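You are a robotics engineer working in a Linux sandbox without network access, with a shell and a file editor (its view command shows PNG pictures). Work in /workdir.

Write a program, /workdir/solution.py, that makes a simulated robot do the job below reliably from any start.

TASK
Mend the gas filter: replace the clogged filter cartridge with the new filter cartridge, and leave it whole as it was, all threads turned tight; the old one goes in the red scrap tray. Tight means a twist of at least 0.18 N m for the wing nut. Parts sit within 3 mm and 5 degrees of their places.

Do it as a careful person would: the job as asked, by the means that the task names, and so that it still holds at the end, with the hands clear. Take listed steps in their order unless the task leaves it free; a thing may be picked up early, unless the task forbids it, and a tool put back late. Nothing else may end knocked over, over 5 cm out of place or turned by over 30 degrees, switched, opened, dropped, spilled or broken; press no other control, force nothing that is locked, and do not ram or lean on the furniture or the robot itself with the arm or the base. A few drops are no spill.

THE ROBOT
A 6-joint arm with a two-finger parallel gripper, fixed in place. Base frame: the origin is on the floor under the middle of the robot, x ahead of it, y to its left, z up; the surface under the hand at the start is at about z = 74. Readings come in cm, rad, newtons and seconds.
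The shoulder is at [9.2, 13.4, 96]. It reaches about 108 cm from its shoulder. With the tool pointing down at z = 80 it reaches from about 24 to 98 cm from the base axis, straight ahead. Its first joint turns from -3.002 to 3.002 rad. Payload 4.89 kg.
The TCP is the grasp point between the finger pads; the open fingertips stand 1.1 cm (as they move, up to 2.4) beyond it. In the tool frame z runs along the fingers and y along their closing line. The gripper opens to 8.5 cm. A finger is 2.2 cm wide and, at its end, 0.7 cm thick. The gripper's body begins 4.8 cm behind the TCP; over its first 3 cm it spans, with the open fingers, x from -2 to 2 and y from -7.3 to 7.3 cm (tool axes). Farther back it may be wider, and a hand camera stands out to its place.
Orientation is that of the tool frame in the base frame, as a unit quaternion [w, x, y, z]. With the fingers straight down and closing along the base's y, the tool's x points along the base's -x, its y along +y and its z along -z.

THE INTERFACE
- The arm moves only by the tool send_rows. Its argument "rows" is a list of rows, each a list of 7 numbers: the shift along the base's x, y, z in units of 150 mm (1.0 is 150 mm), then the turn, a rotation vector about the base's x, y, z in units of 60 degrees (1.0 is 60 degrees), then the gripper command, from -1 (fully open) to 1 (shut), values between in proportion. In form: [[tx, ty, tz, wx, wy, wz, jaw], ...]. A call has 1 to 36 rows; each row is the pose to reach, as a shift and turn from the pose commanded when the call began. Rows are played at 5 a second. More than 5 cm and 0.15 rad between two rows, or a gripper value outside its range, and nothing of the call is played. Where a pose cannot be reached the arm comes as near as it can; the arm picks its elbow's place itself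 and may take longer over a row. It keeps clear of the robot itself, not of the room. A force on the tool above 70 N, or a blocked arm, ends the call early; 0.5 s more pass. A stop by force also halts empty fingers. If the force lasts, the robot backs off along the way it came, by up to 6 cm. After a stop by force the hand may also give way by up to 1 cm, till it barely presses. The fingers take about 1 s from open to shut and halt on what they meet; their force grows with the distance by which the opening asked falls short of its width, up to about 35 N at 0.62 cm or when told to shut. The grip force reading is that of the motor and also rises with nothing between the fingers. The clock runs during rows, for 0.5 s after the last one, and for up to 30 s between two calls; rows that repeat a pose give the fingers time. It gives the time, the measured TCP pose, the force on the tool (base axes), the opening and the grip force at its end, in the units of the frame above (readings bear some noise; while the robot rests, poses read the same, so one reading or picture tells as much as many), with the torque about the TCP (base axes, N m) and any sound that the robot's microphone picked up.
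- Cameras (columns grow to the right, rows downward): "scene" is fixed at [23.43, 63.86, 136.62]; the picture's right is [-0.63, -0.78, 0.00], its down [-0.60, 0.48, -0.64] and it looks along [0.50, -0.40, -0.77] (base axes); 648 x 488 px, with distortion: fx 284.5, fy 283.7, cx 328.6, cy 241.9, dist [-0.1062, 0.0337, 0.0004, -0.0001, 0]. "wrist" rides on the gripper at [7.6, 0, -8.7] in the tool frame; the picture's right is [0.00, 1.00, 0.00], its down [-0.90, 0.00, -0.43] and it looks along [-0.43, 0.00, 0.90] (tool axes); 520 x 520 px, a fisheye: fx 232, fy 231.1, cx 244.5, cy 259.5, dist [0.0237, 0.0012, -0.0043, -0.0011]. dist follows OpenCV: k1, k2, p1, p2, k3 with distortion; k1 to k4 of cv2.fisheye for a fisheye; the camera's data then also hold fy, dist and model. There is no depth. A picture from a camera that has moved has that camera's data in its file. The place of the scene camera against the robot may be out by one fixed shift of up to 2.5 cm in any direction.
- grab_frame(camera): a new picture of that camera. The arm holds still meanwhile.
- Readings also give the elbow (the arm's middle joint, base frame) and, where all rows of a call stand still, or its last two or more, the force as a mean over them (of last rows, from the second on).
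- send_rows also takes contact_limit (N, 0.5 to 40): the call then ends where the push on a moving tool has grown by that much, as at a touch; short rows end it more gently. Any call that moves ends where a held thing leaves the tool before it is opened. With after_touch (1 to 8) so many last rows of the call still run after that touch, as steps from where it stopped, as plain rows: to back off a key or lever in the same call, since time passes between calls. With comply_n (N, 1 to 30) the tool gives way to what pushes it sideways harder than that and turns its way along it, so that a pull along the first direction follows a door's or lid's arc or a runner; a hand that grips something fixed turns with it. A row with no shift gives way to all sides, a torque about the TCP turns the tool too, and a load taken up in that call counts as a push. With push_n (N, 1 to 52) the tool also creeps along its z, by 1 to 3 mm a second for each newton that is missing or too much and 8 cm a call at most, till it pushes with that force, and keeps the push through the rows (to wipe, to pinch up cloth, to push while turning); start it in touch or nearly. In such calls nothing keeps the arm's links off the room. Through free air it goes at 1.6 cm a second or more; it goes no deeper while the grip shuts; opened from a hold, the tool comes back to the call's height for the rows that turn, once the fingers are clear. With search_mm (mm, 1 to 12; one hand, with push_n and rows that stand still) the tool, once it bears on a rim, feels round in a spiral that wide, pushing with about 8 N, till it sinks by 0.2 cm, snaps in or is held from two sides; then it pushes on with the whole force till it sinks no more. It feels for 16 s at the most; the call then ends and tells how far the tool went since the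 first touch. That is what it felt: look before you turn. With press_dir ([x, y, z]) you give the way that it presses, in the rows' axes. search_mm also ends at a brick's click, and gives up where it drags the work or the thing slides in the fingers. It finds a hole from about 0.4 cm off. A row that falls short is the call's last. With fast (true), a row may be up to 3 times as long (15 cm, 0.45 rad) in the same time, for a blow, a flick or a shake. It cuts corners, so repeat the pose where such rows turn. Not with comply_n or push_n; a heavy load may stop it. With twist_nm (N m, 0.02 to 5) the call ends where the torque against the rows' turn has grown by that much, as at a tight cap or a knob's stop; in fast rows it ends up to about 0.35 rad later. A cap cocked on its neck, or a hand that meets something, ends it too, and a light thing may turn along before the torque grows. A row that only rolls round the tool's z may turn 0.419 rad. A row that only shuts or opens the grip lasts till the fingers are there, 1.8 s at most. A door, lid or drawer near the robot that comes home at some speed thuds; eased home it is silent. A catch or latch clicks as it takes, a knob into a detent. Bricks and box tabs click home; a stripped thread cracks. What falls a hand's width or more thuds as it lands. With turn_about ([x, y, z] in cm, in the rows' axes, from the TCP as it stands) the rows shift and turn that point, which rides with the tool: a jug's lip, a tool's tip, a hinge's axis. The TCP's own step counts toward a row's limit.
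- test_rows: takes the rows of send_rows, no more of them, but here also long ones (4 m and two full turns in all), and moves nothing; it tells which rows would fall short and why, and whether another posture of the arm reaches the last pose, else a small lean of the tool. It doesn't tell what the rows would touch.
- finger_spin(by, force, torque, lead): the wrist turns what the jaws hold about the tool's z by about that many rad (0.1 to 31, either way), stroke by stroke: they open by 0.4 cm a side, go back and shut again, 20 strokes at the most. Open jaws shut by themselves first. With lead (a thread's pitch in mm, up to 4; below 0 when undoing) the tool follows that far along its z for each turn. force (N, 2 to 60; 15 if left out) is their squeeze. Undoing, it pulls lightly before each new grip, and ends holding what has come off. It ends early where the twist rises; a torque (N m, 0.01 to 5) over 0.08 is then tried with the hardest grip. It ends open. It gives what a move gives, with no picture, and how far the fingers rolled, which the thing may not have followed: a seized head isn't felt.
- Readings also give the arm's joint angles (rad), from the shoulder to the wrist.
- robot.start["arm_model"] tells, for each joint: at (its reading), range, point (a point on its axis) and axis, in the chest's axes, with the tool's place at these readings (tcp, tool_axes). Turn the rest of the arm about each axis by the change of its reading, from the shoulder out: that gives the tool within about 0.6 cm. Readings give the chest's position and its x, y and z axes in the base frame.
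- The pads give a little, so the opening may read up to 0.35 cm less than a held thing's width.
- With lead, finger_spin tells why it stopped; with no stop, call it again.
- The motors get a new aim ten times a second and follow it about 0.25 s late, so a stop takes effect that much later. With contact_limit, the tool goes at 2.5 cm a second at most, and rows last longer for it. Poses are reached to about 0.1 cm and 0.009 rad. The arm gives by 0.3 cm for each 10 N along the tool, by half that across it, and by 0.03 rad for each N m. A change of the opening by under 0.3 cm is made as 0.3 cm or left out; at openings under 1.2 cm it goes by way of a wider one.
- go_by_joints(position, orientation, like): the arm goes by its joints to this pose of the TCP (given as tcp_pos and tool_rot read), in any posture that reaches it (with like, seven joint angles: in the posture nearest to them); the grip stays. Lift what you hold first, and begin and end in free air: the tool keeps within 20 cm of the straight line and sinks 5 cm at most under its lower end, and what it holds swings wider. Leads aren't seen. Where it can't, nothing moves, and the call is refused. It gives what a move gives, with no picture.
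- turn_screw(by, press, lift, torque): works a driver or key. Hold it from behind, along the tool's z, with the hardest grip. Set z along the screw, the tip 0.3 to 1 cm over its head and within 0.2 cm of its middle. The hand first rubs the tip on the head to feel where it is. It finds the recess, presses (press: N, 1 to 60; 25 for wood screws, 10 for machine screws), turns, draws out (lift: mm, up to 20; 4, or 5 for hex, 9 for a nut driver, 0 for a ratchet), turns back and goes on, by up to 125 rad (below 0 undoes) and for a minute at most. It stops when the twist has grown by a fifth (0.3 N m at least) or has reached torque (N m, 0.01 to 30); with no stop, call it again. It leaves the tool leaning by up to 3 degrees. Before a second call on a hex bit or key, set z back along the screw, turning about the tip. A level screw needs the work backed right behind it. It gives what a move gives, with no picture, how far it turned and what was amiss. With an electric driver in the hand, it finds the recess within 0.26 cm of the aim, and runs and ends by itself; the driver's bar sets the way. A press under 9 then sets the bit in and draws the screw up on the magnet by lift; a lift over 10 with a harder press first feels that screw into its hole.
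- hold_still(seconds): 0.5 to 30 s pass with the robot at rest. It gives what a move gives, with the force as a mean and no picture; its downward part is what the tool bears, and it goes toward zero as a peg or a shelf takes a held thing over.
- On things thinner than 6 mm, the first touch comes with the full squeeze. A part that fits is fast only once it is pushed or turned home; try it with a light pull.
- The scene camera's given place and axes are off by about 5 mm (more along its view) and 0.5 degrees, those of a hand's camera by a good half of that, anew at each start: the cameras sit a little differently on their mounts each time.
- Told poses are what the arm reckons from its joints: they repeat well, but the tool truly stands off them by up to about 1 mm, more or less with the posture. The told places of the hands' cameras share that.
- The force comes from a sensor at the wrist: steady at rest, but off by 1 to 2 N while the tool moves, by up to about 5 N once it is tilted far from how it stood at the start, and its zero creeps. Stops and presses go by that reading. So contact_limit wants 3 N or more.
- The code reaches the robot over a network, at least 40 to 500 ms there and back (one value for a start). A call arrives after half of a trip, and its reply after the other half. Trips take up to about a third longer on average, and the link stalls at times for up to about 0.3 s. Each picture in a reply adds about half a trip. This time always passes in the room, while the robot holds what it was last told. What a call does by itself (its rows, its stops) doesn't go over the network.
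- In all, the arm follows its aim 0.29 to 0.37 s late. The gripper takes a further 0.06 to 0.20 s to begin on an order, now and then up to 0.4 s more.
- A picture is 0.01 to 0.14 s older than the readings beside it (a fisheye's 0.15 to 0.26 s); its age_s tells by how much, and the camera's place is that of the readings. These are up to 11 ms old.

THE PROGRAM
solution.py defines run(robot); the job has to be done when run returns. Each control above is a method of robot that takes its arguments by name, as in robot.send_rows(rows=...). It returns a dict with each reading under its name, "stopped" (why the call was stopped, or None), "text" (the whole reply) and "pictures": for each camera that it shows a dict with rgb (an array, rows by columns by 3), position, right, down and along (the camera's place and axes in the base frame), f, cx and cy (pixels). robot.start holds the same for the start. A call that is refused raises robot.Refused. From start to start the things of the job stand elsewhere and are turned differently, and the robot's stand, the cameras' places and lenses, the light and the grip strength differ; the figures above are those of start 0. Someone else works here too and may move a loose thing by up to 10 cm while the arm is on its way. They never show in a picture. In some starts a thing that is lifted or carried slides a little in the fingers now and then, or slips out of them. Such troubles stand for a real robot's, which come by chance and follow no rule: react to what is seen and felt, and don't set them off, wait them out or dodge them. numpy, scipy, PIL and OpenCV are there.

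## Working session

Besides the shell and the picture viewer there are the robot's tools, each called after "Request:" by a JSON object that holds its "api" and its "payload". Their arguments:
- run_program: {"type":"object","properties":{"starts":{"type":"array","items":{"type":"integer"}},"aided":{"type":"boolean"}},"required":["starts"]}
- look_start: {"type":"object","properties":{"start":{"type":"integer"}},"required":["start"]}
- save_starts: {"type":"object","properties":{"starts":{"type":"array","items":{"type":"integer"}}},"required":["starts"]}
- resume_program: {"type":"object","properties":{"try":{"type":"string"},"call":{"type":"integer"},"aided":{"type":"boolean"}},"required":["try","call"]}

Start 0 reads:
clock: 0.0
tcp_pos: [58.2, 1.35, 109.35]
tool_rot: [0.0, 0.0, 1.0, 0.0]
force: [0.0, 0.0, 0.0]
ft_torque: [0.0, 0.0, 0.0]
width: 8.53
gripper_force: 0.2
joint angles: [-0.234, 0.037, 0.0, 1.658, 1.696, 1.571, -0.234]
elbow: [7.7, 0.3, 138.49]
chest position: [0.01, 0.01, 95.99]
chest axes: [[1.0, 0.0004, 0.0], [-0.0004, 1.0, 0.0], [0.0, 0.0, 1.0]]
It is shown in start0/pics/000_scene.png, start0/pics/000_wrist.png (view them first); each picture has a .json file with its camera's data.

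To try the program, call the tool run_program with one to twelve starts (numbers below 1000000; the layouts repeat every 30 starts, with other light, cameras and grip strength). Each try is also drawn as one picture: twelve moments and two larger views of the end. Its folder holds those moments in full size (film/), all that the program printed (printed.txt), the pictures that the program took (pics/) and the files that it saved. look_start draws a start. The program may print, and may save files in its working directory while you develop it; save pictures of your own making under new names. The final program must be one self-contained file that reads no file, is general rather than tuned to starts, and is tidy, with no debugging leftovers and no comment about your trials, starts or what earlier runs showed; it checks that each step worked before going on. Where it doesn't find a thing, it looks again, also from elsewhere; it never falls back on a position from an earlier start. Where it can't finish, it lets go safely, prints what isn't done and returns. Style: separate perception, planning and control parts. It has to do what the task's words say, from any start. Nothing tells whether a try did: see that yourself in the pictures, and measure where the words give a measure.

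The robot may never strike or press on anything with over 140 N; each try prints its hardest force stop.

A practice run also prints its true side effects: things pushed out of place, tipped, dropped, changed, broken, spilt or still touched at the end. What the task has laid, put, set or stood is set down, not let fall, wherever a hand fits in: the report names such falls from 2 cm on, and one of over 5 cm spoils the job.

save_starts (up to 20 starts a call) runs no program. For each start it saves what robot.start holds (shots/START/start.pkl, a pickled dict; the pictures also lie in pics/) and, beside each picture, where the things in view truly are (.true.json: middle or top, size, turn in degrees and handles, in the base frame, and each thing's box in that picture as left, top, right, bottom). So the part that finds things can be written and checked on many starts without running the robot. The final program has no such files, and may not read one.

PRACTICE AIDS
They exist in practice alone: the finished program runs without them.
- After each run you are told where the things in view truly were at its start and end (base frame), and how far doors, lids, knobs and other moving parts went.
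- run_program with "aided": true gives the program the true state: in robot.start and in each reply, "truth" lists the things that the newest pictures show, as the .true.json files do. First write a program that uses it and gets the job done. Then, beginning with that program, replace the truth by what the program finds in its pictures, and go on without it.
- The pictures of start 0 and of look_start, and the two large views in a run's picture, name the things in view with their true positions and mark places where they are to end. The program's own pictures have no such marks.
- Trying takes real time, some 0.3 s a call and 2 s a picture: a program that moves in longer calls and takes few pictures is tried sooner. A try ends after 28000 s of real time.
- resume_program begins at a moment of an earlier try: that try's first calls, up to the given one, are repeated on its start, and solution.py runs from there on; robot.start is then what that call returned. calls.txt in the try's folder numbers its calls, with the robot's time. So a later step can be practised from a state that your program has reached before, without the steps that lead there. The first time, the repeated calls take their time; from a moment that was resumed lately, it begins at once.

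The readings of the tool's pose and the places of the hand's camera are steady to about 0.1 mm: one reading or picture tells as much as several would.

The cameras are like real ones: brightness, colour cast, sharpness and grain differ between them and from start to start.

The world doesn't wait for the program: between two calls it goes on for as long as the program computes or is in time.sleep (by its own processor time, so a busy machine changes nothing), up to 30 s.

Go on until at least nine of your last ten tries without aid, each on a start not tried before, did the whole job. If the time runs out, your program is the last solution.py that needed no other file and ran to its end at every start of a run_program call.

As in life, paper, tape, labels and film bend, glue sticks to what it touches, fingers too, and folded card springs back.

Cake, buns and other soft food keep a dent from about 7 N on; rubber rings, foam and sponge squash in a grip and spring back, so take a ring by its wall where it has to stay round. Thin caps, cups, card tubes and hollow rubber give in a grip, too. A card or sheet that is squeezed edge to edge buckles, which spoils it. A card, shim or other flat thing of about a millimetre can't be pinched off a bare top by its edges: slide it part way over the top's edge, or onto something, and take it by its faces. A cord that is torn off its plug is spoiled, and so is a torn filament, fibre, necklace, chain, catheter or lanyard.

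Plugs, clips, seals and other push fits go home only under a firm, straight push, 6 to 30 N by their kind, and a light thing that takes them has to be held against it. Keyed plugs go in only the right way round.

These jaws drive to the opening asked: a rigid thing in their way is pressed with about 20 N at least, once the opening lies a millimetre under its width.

```bash
cd /workdir; ls -laR . | head -50; cat start0/pics/*.json; nproc; free -g; python3 -c "import cv2, scipy, numpy; print(cv2.__version__, scipy.__version__, numpy.__version__)"
```

```text
.:
total 16
drwxr-xr-x  4 agent agent 4096 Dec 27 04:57 .
drwxr-xr-x 22 root  root  4096 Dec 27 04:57 ..
drwxr-xr-x  2 agent agent 4096 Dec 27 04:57 pics
drwxr-xr-x  3 agent agent 4096 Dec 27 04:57 start0

./pics:
total 8
drwxr-xr-x 2 agent agent 4096 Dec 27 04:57 .
drwxr-xr-x 4 agent agent 4096 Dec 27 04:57 ..

./start0:
total 12
drwxr-xr-x 3 agent agent 4096 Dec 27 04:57 .
drwxr-xr-x 4 agent agent 4096 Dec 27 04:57 ..
drwxr-xr-x 2 agent agent 4096 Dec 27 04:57 pics

./start0/pics:
total 680
drwxr-xr-x 2 agent agent   4096 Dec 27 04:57 .
drwxr-xr-x 3 agent agent   4096 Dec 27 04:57 ..
-rw-r--r-- 1 agent agent    276 Jan  1  1970 000_scene.json
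-rw-r--r-- 1 agent agent 381097 Jan  1  1970 000_scene.png
-rw-r--r-- 1 agent agent    267 Jan  1  1970 000_wrist.json
-rw-r--r-- 1 agent agent 291364 Jan  1  1970 000_wrist.png
{"position": [23.43, 63.86, 136.62], "right": [-0.6254, -0.7803, 0.0], "down": [-0.5993, 0.4802, -0.6405], "along": [0.4998, -0.4006, -0.7679], "f": 284.5, "cx": 328.6, "cy": 241.9, "fy": 283.7, "dist": [-0.1062, 0.0337, 0.0004, -0.0001, 0], "model": "radial", "age_s": 0.066}{"position": [50.54, 1.33, 118.02], "right": [0.0012, 1.0, -0.0], "down": [0.9025, -0.0011, 0.4306], "along": [0.4306, -0.0005, -0.9025], "f": 232.0, "cx": 244.5, "cy": 259.5, "fy": 231.1, "dist": [0.0237, 0.0012, -0.0043, -0.0011], "model": "fisheye", "age_s": 0.22}2
               total        used        free      shared  buff/cache   available
Mem:               3           0           3           0           0           3
Swap:              0           0           0
4.12.0 1.16.1 2.3.5
```

View /workdir/start0/pics/000_scene.png

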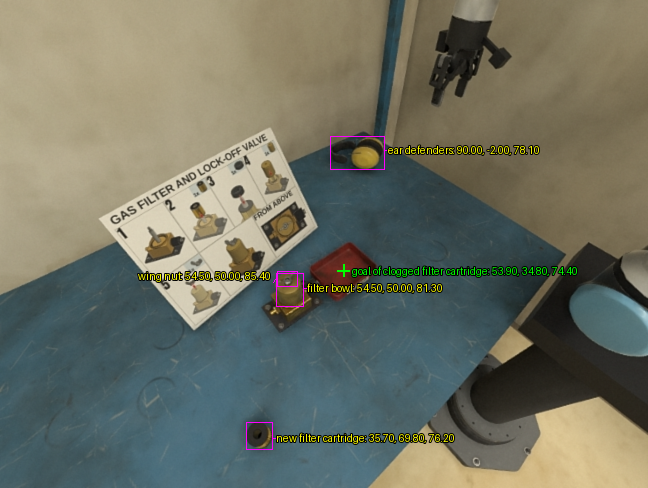

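View /workdir/start0/pics/000_wrist.png

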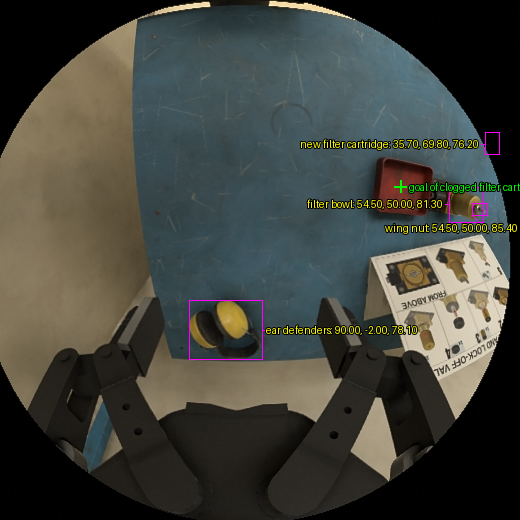

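Request:
{"api": "save_starts", "payload": {"starts": [0,1,2,3,4,5,6,7,8,9,10,11,12,13,14,15,16,17,18,19]}}

```text
shots/0: start.pkl, pics/000_scene.true.json, pics/000_wrist.true.json
shots/1: start.pkl, pics/000_scene.true.json, pics/000_wrist.true.json
shots/2: start.pkl, pics/000_scene.true.json, pics/000_wrist.true.json
shots/3: start.pkl, pics/000_scene.true.json, pics/000_wrist.true.json
shots/4: start.pkl, pics/000_scene.true.json, pics/000_wrist.true.json
shots/5: start.pkl, pics/000_scene.true.json, pics/000_wrist.true.json
shots/6: start.pkl, pics/000_scene.true.json, pics/000_wrist.true.json
shots/7: start.pkl, pics/000_scene.true.json, pics/000_wrist.true.json
shots/8: start.pkl, pics/000_scene.true.json, pics/000_wrist.true.json
shots/9: start.pkl, pics/000_scene.true.json, pics/000_wrist.true.json
shots/10: start.pkl, pics/000_scene.true.json, pics/000_wrist.true.json
shots/11: start.pkl, pics/000_scene.true.json, pics/000_wrist.true.json
shots/12: start.pkl, pics/000_scene.true.json, pics/000_wrist.true.json
shots/13: start.pkl, pics/000_scene.true.json, pics/000_wrist.true.json
shots/14: start.pkl, pics/000_scene.true.json, pics/000_wrist.true.json
shots/15: start.pkl, pics/000_scene.true.json, pics/000_wrist.true.json
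shots/16: start.pkl, pics/000_scene.true.json, pics/000_wrist.true.json
shots/17: start.pkl, pics/000_scene.true.json, pics/000_wrist.true.json
shots/18: start.pkl, pics/000_scene.true.json, pics/000_wrist.true.json
shots/19: start.pkl, pics/000_scene.true.json, pics/000_wrist.true.json
```

Request:
{"api": "look_start", "payload": {"start": 1}}

```text
clock: 0.0
tcp_pos: [56.03, 1.19, 114.14]
tool_rot: [0.0, 0.0, 1.0, 0.0]
force: [0.0, 0.0, 0.0]
ft_torque: [0.0, 0.0, 0.0]
width: 8.53
gripper_force: 0.1
joint angles: [-0.248, -0.023, 0.0, 1.597, 1.574, 1.571, -0.248]
elbow: [5.18, 0.91, 138.52]
chest position: [-0.01, 0.01, 95.99]
chest axes: [[1.0, 0.0, 0.0], [0.0, 1.0, 0.0], [0.0, 0.0, 1.0]]
pictures: runs/002_start1/pics/000_scene.png, runs/002_start1/pics/000_wrist.png
```

Request:
{"api": "save_starts", "payload": {"starts": [20,21,22,23,24,25,26,27,28,29]}}

```text
shots/20: start.pkl, pics/000_scene.true.json, pics/000_wrist.true.json
shots/21: start.pkl, pics/000_scene.true.json, pics/000_wrist.true.json
shots/22: start.pkl, pics/000_scene.true.json, pics/000_wrist.true.json
shots/23: start.pkl, pics/000_scene.true.json, pics/000_wrist.true.json
shots/24: start.pkl, pics/000_scene.true.json, pics/000_wrist.true.json
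shots/25: start.pkl, pics/000_scene.true.json, pics/000_wrist.true.json
shots/26: start.pkl, pics/000_scene.true.json, pics/000_wrist.true.json
shots/27: start.pkl, pics/000_scene.true.json, pics/000_wrist.true.json
shots/28: start.pkl, pics/000_scene.true.json, pics/000_wrist.true.json
shots/29: start.pkl, pics/000_scene.true.json, pics/000_wrist.true.json
```

```bash
cd /workdir; ls -R shots/0 runs; cat shots/0/pics/*.true.json; python3 -c "
import pickle
d=pickle.load(open('shots/0/start.pkl','rb'))
for k,v in d.items():
    if k!='pictures': print(k, repr(v))
for k,v in d['pictures'].items():
    print(k,{a:(b if a!='rgb' else b.shape) for a,b in v.items()})
"
```

```text
runs:
002_start1

runs/002_start1:
pics

runs/002_start1/pics:
000_scene.json
000_scene.png
000_wrist.json
000_wrist.png

shots/0:
pics
start.pkl

shots/0/pics:
000_scene.json
000_scene.png
000_scene.true.json
000_wrist.json
000_wrist.png
000_wrist.true.json
{"time_s": 0.0, "things": [{"name": "new filter cartridge", "centre": [35.7, 69.8, 76.2], "size": [3.8, 3.8, 4.4], "yaw": 162.0, "tilt": 0, "foot_top_z": [74.0, 78.4], "box": [246, 422, 272, 449]}, {"name": "filter bowl", "centre": [54.5, 50.0, 81.3], "size": [5.4, 5.4, 5.9], "yaw": -90.0, "tilt": 0, "foot_top_z": [78.4, 84.3], "box": [276, 273, 303, 306]}, {"name": "wing nut", "centre": [54.5, 50.0, 85.4], "size": [4.4, 1.8, 2.2], "yaw": -90.0, "tilt": 0, "foot_top_z": [84.3, 86.5], "box": [277, 271, 297, 286]}, {"name": "scrap", "top": [53.9, 34.8, 74.4], "size": [13.4, 10.4], "yaw": -90.0}, {"name": "ear defenders", "centre": [90.0, -2.0, 78.1], "size": [12.6, 19.1, 8.2], "yaw": -60.0, "tilt": 0, "foot_top_z": [74.0, 82.2], "handles": [[97.8, 2.5, 75.7]], "box": [330, 136, 384, 169]}]}{"time_s": 0.0, "things": [{"name": "new filter cartridge",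 "centre": [35.7, 69.8, 76.2], "size": [3.8, 3.8, 4.4], "yaw": 162.0, "tilt": 0, "foot_top_z": [74.0, 78.4], "box": [485, 132, 499, 154]}, {"name": "filter bowl", "centre": [54.5, 50.0, 81.3], "size": [5.4, 5.4, 5.9], "yaw": -90.0, "tilt": 0, "foot_top_z": [78.4, 84.3], "box": [449, 187, 483, 222]}, {"name": "wing nut", "centre": [54.5, 50.0, 85.4], "size": [4.4, 1.8, 2.2], "yaw": -90.0, "tilt": 0, "foot_top_z": [84.3, 86.5], "box": [472, 203, 487, 215]}, {"name": "scrap", "top": [53.9, 34.8, 74.4], "size": [13.4, 10.4], "yaw": -90.0}, {"name": "ear defenders", "centre": [90.0, -2.0, 78.1], "size": [12.6, 19.1, 8.2], "yaw": -60.0, "tilt": 0, "foot_top_z": [74.0, 82.2], "handles": [[97.8, 2.5, 75.7]], "box": [189, 300, 262, 359]}]}stopped None
text 'clock: 0.0\ntcp_pos: [58.2, 1.35, 109.35]\ntool_rot: [0.0, 0.0, 1.0, 0.0]\nforce: [0.0, 0.0, 0.0]\nft_torque: [0.0, 0.0, 0.0]\nwidth: 8.53\ngripper_force: 0.2\njoint angles: [-0.234, 0.037, 0.0, 1.658, 1.696, 1.571, -0.234]\nelbow: [7.7, 0.3, 138.49]\nchest position: [0.01, 0.01, 95.99]\nchest axes: [[1.0, 0.0004, 0.0], [-0.0004, 1.0, 0.0], [0.0, 0.0, 1.0]]'
clock 0.0
tcp_pos [58.2, 1.35, 109.35]
tool_rot [0.0, 0.0, 1.0, 0.0]
force [0.0, 0.0, 0.0]
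ft_torque [0.0, 0.0, 0.0]
width 8.53
gripper_force 0.2
joint angles [-0.234, 0.037, 0.0, 1.658, 1.696, 1.571, -0.234]
elbow [7.7, 0.3, 138.49]
chest position [0.01, 0.01, 95.99]
chest axes [[1.0, 0.0004, 0.0], [-0.0004, 1.0, 0.0], [0.0, 0.0, 1.0]]
arm_model {'at': [-0.23457, 0.03752, 0.0, 1.65876, 1.69611, 1.57062, -0.23457], 'range': [[-2.96706, 2.96706], [-1.65806, 1.95477], [0.0, 0.0], [0.03491, 2.86234], [-1.15192, 4.76475], [-2.96706, 2.96706], [-3.05433, 3.05433]], 'point': [[6.0, 0.0, 0.0], [9.21, 13.42, 0.0], [9.21, 13.42, 0.0], [7.71, 0.31, 42.47], [45.54, -8.73, 37.57], [48.49, 3.62, 37.57], [58.22, 1.3, 27.57]], 'axis': [[0.0, 0.0, 1.0], [0.2324, 0.9726, 0.0], [0.0, 0.0, 0.0], [0.2324, 0.9726, 0.0], [-0.2324, -0.9726, 0.0], [-0.9726, 0.2324, 0.0], [0.0, 0.0001, -1.0]], 'slides': [False, False, False, False, False, False, False], 'tcp': [58.22, 1.3, 13.36], 'tool_axes': [[-1.0, -0.0001, 0.0], [-0.0001, 1.0, 0.0001], [0.0, 0.0001, -1.0]]}
scene {'position': array([ 23.43,  63.86, 136.62]), 'right': array([-0.6254, -0.7803,  0.    ]), 'down': array([-0.5993,  0.4802, -0.6405]), 'along': array([ 0.4998, -0.4006, -0.7679]), 'f': 284.5, 'cx': 328.6, 'cy': 241.9, 'fy': 283.7, 'dist': array([-1.062e-01,  3.370e-02,  4.000e-04, -1.000e-04,  0.000e+00]), 'model': 'radial', 'age_s': 0.066, 'rgb': (488, 648, 3)}
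wrist {'position': array([ 50.54,   1.33, 118.02]), 'right': array([ 0.0012,  1.    , -0.    ]), 'down': array([ 0.9025, -0.0011,  0.4306]), 'along': array([ 4.306e-01, -5.000e-04, -9.025e-01]), 'f': 232.0, 'cx': 244.5, 'cy': 259.5, 'fy': 231.1, 'dist': array([ 0.0237,  0.0012, -0.0043, -0.0011]), 'model': 'fisheye', 'age_s': 0.22, 'rgb': (520, 520, 3)}
```

View /workdir/runs/002_start1/pics/000_scene.png

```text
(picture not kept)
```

```bash
cd /workdir; cat > dump.py <<'E'
import json,pickle,numpy as np
for s in range(30):
    d=pickle.load(open(f'shots/{s}/start.pkl','rb'))
    th={}
    for c in ('scene','wrist'):
        for t in json.load(open(f'shots/{s}/pics/000_{c}.true.json'))['things']:
            th.setdefault(t['name'],t).setdefault('seen',[]).append(c[0])
    print(s,'tcp',d['tcp_pos'],d['tool_rot'],'cam',d['pictures']['scene']['position'],d['pictures']['scene']['f'],d['pictures']['scene']['rgb'].shape,d['pictures']['wrist']['f'],d['pictures']['wrist']['rgb'].shape, d['pictures']['wrist']['model'], d['chest position'])
    for n,t in th.items():
        print('    ',n,t.get('centre',t.get('top')),t['size'],t['yaw'],t['seen'])
E
python3 dump.py
```

```text
0 tcp [58.2, 1.35, 109.35] [0.0, 0.0, 1.0, 0.0] cam [ 23.43  63.86 136.62] 284.5 (488, 648, 3) 232.0 (520, 520, 3) fisheye [0.01, 0.01, 95.99]
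     new filter cartridge [35.7, 69.8, 76.2] [3.8, 3.8, 4.4] 162.0 ['s', 'w']
     filter bowl [54.5, 50.0, 81.3] [5.4, 5.4, 5.9] -90.0 ['s', 'w']
     wing nut [54.5, 50.0, 85.4] [4.4, 1.8, 2.2] -90.0 ['s', 'w']
     scrap [53.9, 34.8, 74.4] [13.4, 10.4] -90.0 ['s', 'w']
     ear defenders [90.0, -2.0, 78.1] [12.6, 19.1, 8.2] -60.0 ['s', 'w']
1 tcp [56.03, 1.19, 114.14] [0.0, 0.0, 1.0, 0.0] cam [  7.37 -64.26 153.41] 294.4 (488, 648, 3) 232.0 (520, 520, 3) fisheye [-0.01, 0.01, 95.99]
     new filter cartridge [72.6, 5.9, 76.2] [3.8, 3.8, 4.4] -1.0 ['s', 'w']
     filter bowl [69.5, -15.0, 81.3] [5.4, 5.4, 5.9] -90.0 ['s', 'w']
     wing nut [69.5, -15.0, 85.4] [4.4, 1.8, 2.2] -90.0 ['s', 'w']
     scrap [69.0, -35.6, 74.4] [13.4, 10.4] -73.0 ['s', 'w']
2 tcp [55.52, -7.57, 111.21] [0.0, -0.001, 1.0, 0.0] cam [  6.47  48.3  137.05] 311.1 (488, 648, 3) 232.0 (520, 520, 3) fisheye [-0.01, -0.0, 96.0]
     new filter cartridge [67.8, 55.4, 76.2] [3.8, 3.8, 4.4] -106.0 ['s', 'w']
     filter bowl [59.5, 50.0, 81.3] [5.4, 5.4, 5.9] -90.0 ['s', 'w']
     wing nut [59.5, 50.0, 85.4] [4.4, 1.8, 2.2] -90.0 ['s', 'w']
     scrap [54.9, 23.9, 74.4] [13.4, 10.4] -55.0 ['s', 'w']
3 tcp [55.96, -3.18, 111.36] [0.0, -0.001, 1.0, 0.0] cam [ 41.62  63.67 136.87] 352.5 (488, 648, 3) 232.0 (520, 520, 3) fisheye [0.0, -0.01, 96.02]
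     new filter cartridge [61.2, 56.8, 76.2] [3.8, 3.8, 4.4] 87.0 ['s', 'w']
     filter bowl [54.5, 45.0, 81.3] [5.4, 5.4, 5.9] -90.0 ['s', 'w']
     wing nut [54.5, 45.0, 85.4] [4.4, 1.8, 2.2] -90.0 ['s', 'w']
     scrap [58.8, 18.6, 74.4] [13.4, 10.4] -107.0 ['s', 'w']
     red scrap tray [58.8, 18.6, 75.5] [14.0, 11.0, 3.0] -107.0 ['s', 'w']
4 tcp [19.88, 41.52, 111.51] [0.0, 0.0, 1.0, 0.0] cam [ 22.91  64.32 152.19] 277.0 (488, 648, 3) 232.0 (520, 520, 3) fisheye [0.01, 0.01, 96.0]
     new filter cartridge [44.0, 62.5, 76.2] [3.8, 3.8, 4.4] 175.0 ['s', 'w']
     filter bowl [59.5, 50.0, 81.3] [5.4, 5.4, 5.9] -90.0 ['s', 'w']
     wing nut [59.5, 50.0, 85.4] [4.4, 1.8, 2.2] -90.0 ['s', 'w']
     scrap [48.3, 34.0, 74.4] [13.4, 10.4] -100.0 ['s', 'w']
5 tcp [20.37, 39.49, 107.09] [0.001, -0.002, 1.0, 0.001] cam [ 39.66  65.34 152.  ] 240.3 (488, 648, 3) 232.0 (520, 520, 3) fisheye [-0.01, -0.0, 96.01]
     new filter cartridge [41.3, 36.8, 76.2] [3.8, 3.8, 4.4] 64.0 ['s', 'w']
     filter bowl [54.5, 40.0, 81.3] [5.4, 5.4, 5.9] -90.0 ['s', 'w']
     wing nut [54.5, 40.0, 85.4] [4.4, 1.8, 2.2] -90.0 ['s', 'w']
     scrap [54.6, 21.6, 74.4] [13.4, 10.4] -99.0 ['s', 'w']
6 tcp [31.18, 39.65, 107.57] [0.001, 0.001, 1.0, -0.001] cam [ 21.89  63.76 136.24] 308.9 (488, 648, 3) 232.0 (520, 520, 3) fisheye [0.01, 0.02, 96.01]
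     new filter cartridge [42.4, 59.6, 76.2] [3.8, 3.8, 4.4] 84.0 ['s', 'w']
     filter bowl [54.5, 45.0, 81.3] [5.4, 5.4, 5.9] -90.0 ['s', 'w']
     wing nut [54.5, 45.0, 85.4] [4.4, 1.8, 2.2] -90.0 ['s', 'w']
     scrap [42.8, 29.1, 74.4] [13.4, 10.4] -94.0 ['s', 'w']
     red scrap tray [42.8, 29.1, 75.5] [14.0, 11.0, 3.0] -94.0 ['s', 'w']
7 tcp [50.47, 15.05, 109.58] [-0.001, 0.0, 1.0, 0.001] cam [  6.43  48.71 136.7 ] 305.7 (488, 648, 3) 232.0 (520, 520, 3) fisheye [0.0, -0.0, 95.99]
     new filter cartridge [49.4, 68.9, 76.2] [3.8, 3.8, 4.4] 167.0 ['s', 'w']
     filter bowl [59.5, 55.0, 81.3] [5.4, 5.4, 5.9] -90.0 ['s', 'w']
     wing nut [59.5, 55.0, 85.4] [4.4, 1.8, 2.2] -90.0 ['s', 'w']
     scrap [49.8, 36.2, 74.4] [13.4, 10.4] -70.0 ['s', 'w']
     red scrap tray [49.8, 36.2, 75.5] [14.0, 11.0, 3.0] -70.0 ['s', 'w']
8 tcp [27.35, 48.4, 106.59] [0.001, -0.001, 1.0, 0.0] cam [  6.    64.42 136.2 ] 317.6 (488, 648, 3) 232.0 (520, 520, 3) fisheye [0.01, -0.0, 96.0]
     new filter cartridge [75.9, 66.1, 76.2] [3.8, 3.8, 4.4] 177.0 ['s', 'w']
     filter bowl [64.5, 60.0, 81.3] [5.4, 5.4, 5.9] -90.0 ['s', 'w']
     wing nut [64.5, 60.0, 85.4] [4.4, 1.8, 2.2] -90.0 ['s', 'w']
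     scrap [73.3, 35.8, 74.4] [13.4, 10.4] -88.0 ['s', 'w']
9 tcp [56.0, -1.57, 113.76] [0.001, 0.0, 1.0, 0.0] cam [ 21.86  48.08 136.7 ] 270.5 (488, 648, 3) 232.0 (520, 520, 3) fisheye [-0.0, 0.0, 96.0]
     new filter cartridge [41.0, 39.6, 76.2] [3.8, 3.8, 4.4] -108.0 ['s', 'w']
     filter bowl [54.5, 40.0, 81.3] [5.4, 5.4, 5.9] -90.0 ['s', 'w']
     wing nut [54.5, 40.0, 85.4] [4.4, 1.8, 2.2] -90.0 ['s', 'w']
     scrap [47.2, 23.7, 74.4] [13.4, 10.4] -50.0 ['s', 'w']
10 tcp [25.84, 38.05, 104.33] [-0.001, 0.0, 1.0, 0.0] cam [ 39.38  49.73 136.04] 323.7 (488, 648, 3) 232.0 (520, 520, 3) fisheye [-0.01, -0.01, 95.99]
     new filter cartridge [55.4, 53.8, 76.2] [3.8, 3.8, 4.4] -69.0 ['s', 'w']
     filter bowl [59.5, 40.0, 81.3] [5.4, 5.4, 5.9] -90.0 ['s', 'w']
     wing nut [59.5, 40.0, 85.4] [4.4, 1.8, 2.2] -90.0 ['s', 'w']
     scrap [62.3, 12.5, 74.4] [13.4, 10.4] -87.0 ['s', 'w']
11 tcp [20.61, -47.16, 109.33] [0.0, 0.0, 1.0, 0.0] cam [ 40.61  47.94 136.93] 283.4 (488, 648, 3) 232.0 (520, 520, 3) fisheye [0.01, 0.0, 96.01]
     new filter cartridge [90.4, -58.1, 76.2] [3.8, 3.8, 4.4] 53.0 ['s', 'w']
     filter bowl [60.0, -59.5, 81.3] [5.4, 5.4, 5.9] -180.0 ['s', 'w']
     wing nut [60.0, -59.5, 85.4] [4.4, 1.8, 2.2] -180.0 ['s', 'w']
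     scrap [33.3, -54.5, 74.4] [13.4, 10.4] 165.0 ['s', 'w']
     red scrap tray [33.3, -54.5, 75.5] [14.0, 11.0, 3.0] 165.0 ['s', 'w']
12 tcp [43.21, 31.47, 111.81] [0.0, 0.0, 1.0, 0.0] cam [  5.89  63.19 136.8 ] 267.1 (488, 648, 3) 232.0 (520, 520, 3) fisheye [-0.0, -0.01, 96.0]
     new filter cartridge [45.4, 55.3, 76.2] [3.8, 3.8, 4.4] 32.0 ['s', 'w']
     filter bowl [54.5, 50.0, 81.3] [5.4, 5.4, 5.9] -90.0 ['s', 'w']
     wing nut [54.5, 50.0, 85.4] [4.4, 1.8, 2.2] -90.0 ['s', 'w']
     scrap [52.2, 26.9, 74.4] [13.4, 10.4] -109.0 ['s', 'w']
     red scrap tray [52.2, 26.9, 75.5] [14.0, 11.0, 3.0] -109.0 ['s', 'w']
13 tcp [40.96, -48.16, 107.67] [0.0, 0.0, 1.0, -0.001] cam [ 41.71  63.12 137.51] 272.6 (488, 648, 3) 232.0 (520, 520, 3) fisheye [0.01, -0.0, 96.0]
     new filter cartridge [59.7, -50.0, 76.2] [3.8, 3.8, 4.4] 160.0 ['s', 'w']
     filter bowl [60.0, -64.5, 81.3] [5.4, 5.4, 5.9] -180.0 ['s', 'w']
     wing nut [60.0, -64.5, 85.4] [4.4, 1.8, 2.2] -180.0 ['s', 'w']
     scrap [38.2, -53.3, 74.4] [13.4, 10.4] -158.0 ['s', 'w']
     red scrap tray [38.2, -53.3, 75.5] [14.0, 11.0, 3.0] -158.0 ['s', 'w']
14 tcp [52.29, 28.77, 107.98] [0.001, 0.0, 1.0, 0.0] cam [ 40.05  63.4  136.44] 325.5 (488, 648, 3) 232.0 (520, 520, 3) fisheye [0.01, 0.01, 96.0]
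     new filter cartridge [71.0, 62.6, 76.2] [3.8, 3.8, 4.4] 108.0 ['s', 'w']
     filter bowl [59.5, 55.0, 81.3] [5.4, 5.4, 5.9] -90.0 ['s', 'w']
     wing nut [59.5, 55.0, 85.4] [4.4, 1.8, 2.2] -90.0 ['s', 'w']
     scrap [59.8, 28.5, 74.4] [13.4, 10.4] -74.0 ['s', 'w']
     red scrap tray [59.8, 28.5, 75.5] [14.0, 11.0, 3.0] -74.0 ['s', 'w']
15 tcp [52.51, 6.45, 114.82] [0.0, -0.001, 1.0, 0.0] cam [ 23.76  49.65 152.58] 327.7 (488, 648, 3) 232.0 (520, 520, 3) fisheye [0.01, 0.01, 95.99]
     new filter cartridge [66.2, 56.6, 76.2] [3.8, 3.8, 4.4] 108.0 ['s', 'w']
     filter bowl [64.5, 45.0, 81.3] [5.4, 5.4, 5.9] -90.0 ['s', 'w']
     wing nut [64.5, 45.0, 85.4] [4.4, 1.8, 2.2] -90.0 ['s', 'w']
     scrap [65.4, 18.5, 74.4] [13.4, 10.4] -100.0 ['s', 'w']
     red scrap tray [65.4, 18.5, 75.5] [14.0, 11.0, 3.0] -100.0 ['s', 'w']
16 tcp [53.09, -9.68, 106.17] [0.0, -0.001, 1.0, 0.0] cam [ 39.17  63.33 136.65] 280.7 (488, 648, 3) 232.0 (520, 520, 3) fisheye [-0.0, 0.0, 96.02]
     new filter cartridge [52.1, 50.8, 76.2] [3.8, 3.8, 4.4] 102.0 ['s', 'w']
     filter bowl [64.5, 40.0, 81.3] [5.4, 5.4, 5.9] -90.0 ['s', 'w']
     wing nut [64.5, 40.0, 85.4] [4.4, 1.8, 2.2] -90.0 ['s', 'w']
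     scrap [58.7, 16.6, 74.4] [13.4, 10.4] -121.0 ['s', 'w']
     red scrap tray [58.7, 16.6, 75.5] [14.0, 11.0, 3.0] -121.0 ['s', 'w']
17 tcp [13.55, 41.87, 109.6] [0.0, 0.0, 1.0, 0.0] cam [ 39.51  49.1  152.15] 346.0 (488, 648, 3) 232.0 (520, 520, 3) fisheye [-0.0, 0.01, 96.02]
     new filter cartridge [63.3, 40.8, 76.2] [3.8, 3.8, 4.4] -59.0 ['s', 'w']
     filter bowl [54.5, 45.0, 81.3] [5.4, 5.4, 5.9] -90.0 ['s', 'w']
     wing nut [54.5, 45.0, 85.4] [4.4, 1.8, 2.2] -90.0 ['s', 'w']
     scrap [47.9, 18.4, 74.4] [13.4, 10.4] -51.0 ['s', 'w']
18 tcp [12.71, -54.61, 113.88] [0.0, 0.0, 1.0, 0.0] cam [ 39.61 -64.48 152.03] 356.2 (488, 648, 3) 232.0 (520, 520, 3) fisheye [-0.02, 0.01, 96.0]
     new filter cartridge [67.9, -53.1, 76.2] [3.8, 3.8, 4.4] 136.0 ['s', 'w']
     filter bowl [60.0, -64.5, 81.3] [5.4, 5.4, 5.9] -180.0 ['s', 'w']
     wing nut [60.0, -64.5, 85.4] [4.4, 1.8, 2.2] -180.0 ['s', 'w']
     scrap [42.9, -61.2, 74.4] [13.4, 10.4] -157.0 ['s', 'w']
19 tcp [7.02, 52.29, 107.02] [0.0, 0.0, 1.0, 0.0] cam [ 39.01  50.47 136.18] 240.3 (488, 648, 3) 232.0 (520, 520, 3) fisheye [0.0, 0.02, 96.0]
     new filter cartridge [59.4, 68.5, 76.2] [3.8, 3.8, 4.4] -29.0 ['s', 'w']
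     filter bowl [54.5, 50.0, 81.3] [5.4, 5.4, 5.9] -90.0 ['s', 'w']
     wing nut [54.5, 50.0, 85.4] [4.4, 1.8, 2.2] -90.0 ['s', 'w']
     scrap [43.0, 26.4, 74.4] [13.4, 10.4] -78.0 ['s', 'w']
20 tcp [27.57, 48.81, 113.01] [0.0, 0.0, 1.0, 0.0] cam [ 39.75  63.57 136.35] 338.6 (488, 648, 3) 232.0 (520, 520, 3) fisheye [-0.0, -0.01, 96.01]
     new filter cartridge [59.7, 58.6, 76.2] [3.8, 3.8, 4.4] -86.0 ['s', 'w']
     filter bowl [59.5, 45.0, 81.3] [5.4, 5.4, 5.9] -90.0 ['s', 'w']
     wing nut [59.5, 45.0, 85.4] [4.4, 1.8, 2.2] -90.0 ['s', 'w']
     scrap [57.9, 25.1, 74.4] [13.4, 10.4] -87.0 ['s', 'w']
21 tcp [55.53, -7.54, 113.98] [-0.001, 0.0, 1.0, 0.0] cam [ 24.1   63.89 137.22] 345.1 (488, 648, 3) 232.0 (520, 520, 3) fisheye [0.01, -0.01, 95.99]
     new filter cartridge [46.9, 24.8, 76.2] [3.8, 3.8, 4.4] -11.0 ['s', 'w']
     filter bowl [59.5, 40.0, 81.3] [5.4, 5.4, 5.9] -90.0 ['s', 'w']
     wing nut [59.5, 40.0, 85.4] [4.4, 1.8, 2.2] -90.0 ['s', 'w']
     scrap [58.3, 24.6, 74.4] [13.4, 10.4] -102.0 ['s', 'w']
22 tcp [62.08, -3.59, 111.77] [0.001, 0.0, 1.0, -0.001] cam [ 24.06  49.41 136.93] 349.3 (488, 648, 3) 232.0 (520, 520, 3) fisheye [0.0, -0.01, 96.0]
     new filter cartridge [58.5, 61.5, 76.2] [3.8, 3.8, 4.4] 13.0 ['s', 'w']
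     filter bowl [59.5, 45.0, 81.3] [5.4, 5.4, 5.9] -90.0 ['s', 'w']
     wing nut [59.5, 45.0, 85.4] [4.4, 1.8, 2.2] -90.0 ['s', 'w']
     scrap [48.9, 23.1, 74.4] [13.4, 10.4] -93.0 ['s', 'w']
23 tcp [49.66, 21.77, 108.36] [0.0, -0.001, 1.0, 0.0] cam [  6.99  63.58 137.34] 311.8 (488, 648, 3) 232.0 (520, 520, 3) fisheye [-0.02, -0.01, 96.02]
     new filter cartridge [59.7, 82.4, 76.2] [3.8, 3.8, 4.4] -76.0 ['s', 'w']
     filter bowl [64.5, 60.0, 81.3] [5.4, 5.4, 5.9] -90.0 ['s', 'w']
     wing nut [64.5, 60.0, 85.4] [4.4, 1.8, 2.2] -90.0 ['s', 'w']
     scrap [55.0, 38.2, 74.4] [13.4, 10.4] -64.0 ['s', 'w']
     red scrap tray [55.0, 38.2, 75.5] [14.0, 11.0, 3.0] -64.0 ['s', 'w']
24 tcp [51.02, 37.88, 105.72] [0.0, 0.0, 1.0, 0.0] cam [ 22.05  64.   152.13] 294.8 (488, 648, 3) 232.0 (520, 520, 3) fisheye [0.0, 0.01, 95.99]
     new filter cartridge [45.9, 56.6, 76.2] [3.8, 3.8, 4.4] 54.0 ['s', 'w']
     filter bowl [54.5, 50.0, 81.3] [5.4, 5.4, 5.9] -90.0 ['s', 'w']
     wing nut [54.5, 50.0, 85.4] [4.4, 1.8, 2.2] -90.0 ['s', 'w']
     scrap [56.6, 26.8, 74.4] [13.4, 10.4] -82.0 ['s', 'w']
     red scrap tray [56.6, 26.8, 75.5] [14.0, 11.0, 3.0] -82.0 ['s', 'w']
     filter leaflet [79.4, 52.0, 87.3] [42.0, 19.3, 26.5] -78.0 ['s', 'w']
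25 tcp [13.99, 45.79, 112.94] [0.0, 0.0, 1.0, -0.001] cam [  6.92  64.13 136.89] 321.4 (488, 648, 3) 232.0 (520, 520, 3) fisheye [-0.01, -0.02, 95.99]
     new filter cartridge [71.7, 63.1, 76.2] [3.8, 3.8, 4.4] -56.0 ['s', 'w']
     filter bowl [54.5, 45.0, 81.3] [5.4, 5.4, 5.9] -90.0 ['s', 'w']
     wing nut [54.5, 45.0, 85.4] [4.4, 1.8, 2.2] -90.0 ['s', 'w']
     scrap [53.3, 16.8, 74.4] [13.4, 10.4] -120.0 ['s', 'w']
26 tcp [54.49, 12.96, 110.68] [0.001, 0.001, 1.0, 0.002] cam [ 41.52  49.32 152.49] 336.3 (488, 648, 3) 232.0 (520, 520, 3) fisheye [-0.01, 0.01, 96.01]
     new filter cartridge [60.8, 74.5, 76.2] [3.8, 3.8, 4.4] -170.0 ['s', 'w']
     filter bowl [54.5, 50.0, 81.3] [5.4, 5.4, 5.9] -90.0 ['s', 'w']
     wing nut [54.5, 50.0, 85.4] [4.4, 1.8, 2.2] -90.0 ['s', 'w']
     scrap [53.3, 23.7, 74.4] [13.4, 10.4] -58.0 ['s', 'w']
     red scrap tray [53.3, 23.7, 75.5] [14.0, 11.0, 3.0] -58.0 ['s', 'w']
27 tcp [6.87, 54.2, 108.13] [0.0, 0.0, 1.0, 0.0] cam [ 39.8   64.44 152.02] 308.3 (488, 648, 3) 232.0 (520, 520, 3) fisheye [-0.0, 0.0, 96.0]
     new filter cartridge [66.2, 75.1, 76.2] [3.8, 3.8, 4.4] -14.0 ['s', 'w']
     filter bowl [64.5, 50.0, 81.3] [5.4, 5.4, 5.9] -90.0 ['s', 'w']
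     wing nut [64.5, 50.0, 85.4] [4.4, 1.8, 2.2] -90.0 ['s', 'w']
     scrap [59.8, 22.5, 74.4] [13.4, 10.4] -101.0 ['s', 'w']
28 tcp [41.8, -15.27, 105.81] [-0.001, 0.0, 1.0, 0.0] cam [  6.73  62.73 139.  ] 270.3 (488, 648, 3) 232.0 (520, 520, 3) fisheye [0.0, 0.03, 96.01]
     new filter cartridge [65.8, -29.0, 76.2] [3.8, 3.8, 4.4] -141.0 ['s', 'w']
     filter bowl [54.5, -30.0, 81.3] [5.4, 5.4, 5.9] -90.0 ['s', 'w']
     wing nut [54.5, -30.0, 85.4] [4.4, 1.8, 2.2] -90.0 ['s', 'w']
     scrap [60.6, -52.3, 74.4] [13.4, 10.4] -65.0 ['s', 'w']
29 tcp [19.47, 52.57, 113.38] [0.0, 0.0, 1.0, 0.0] cam [ 39.3   64.67 152.06] 349.9 (488, 648, 3) 232.0 (520, 520, 3) fisheye [0.0, 0.01, 96.0]
     new filter cartridge [54.4, 68.3, 76.2] [3.8, 3.8, 4.4] -161.0 ['s', 'w']
     filter bowl [59.5, 55.0, 81.3] [5.4, 5.4, 5.9] -90.0 ['s', 'w']
     wing nut [59.5, 55.0, 85.4] [4.4, 1.8, 2.2] -90.0 ['s', 'w']
     scrap [47.4, 40.6, 74.4] [13.4, 10.4] -95.0 ['s', 'w']
```

```bash
cd /workdir; cat > mont.py <<'E'
import pickle,numpy as np,cv2
for name,cam in (('sc','scene'),('wr','wrist')):
  for k in range(3):
    ims=[]
    for s in range(k*12,min(30,k*12+12)):
        d=pickle.load(open(f'shots/{s}/start.pkl','rb'))
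        im=cv2.resize(d['pictures'][cam]['rgb'][:,:,::-1],(500,400) if cam=='scene' else (480,480),interpolation=cv2.INTER_AREA)
        cv2.putText(im,str(s),(5,25),0,0.9,(0,255,0),2)
        ims.append(im)
    while len(ims)<12: ims.append(ims[0]*0)
    cv2.imwrite(f'/tmp/{name}{k}.png',np.vstack([np.hstack(ims[i*4:i*4+4]) for i in range(3)]))
E
python3 mont.py
```

```text
(no output)
```

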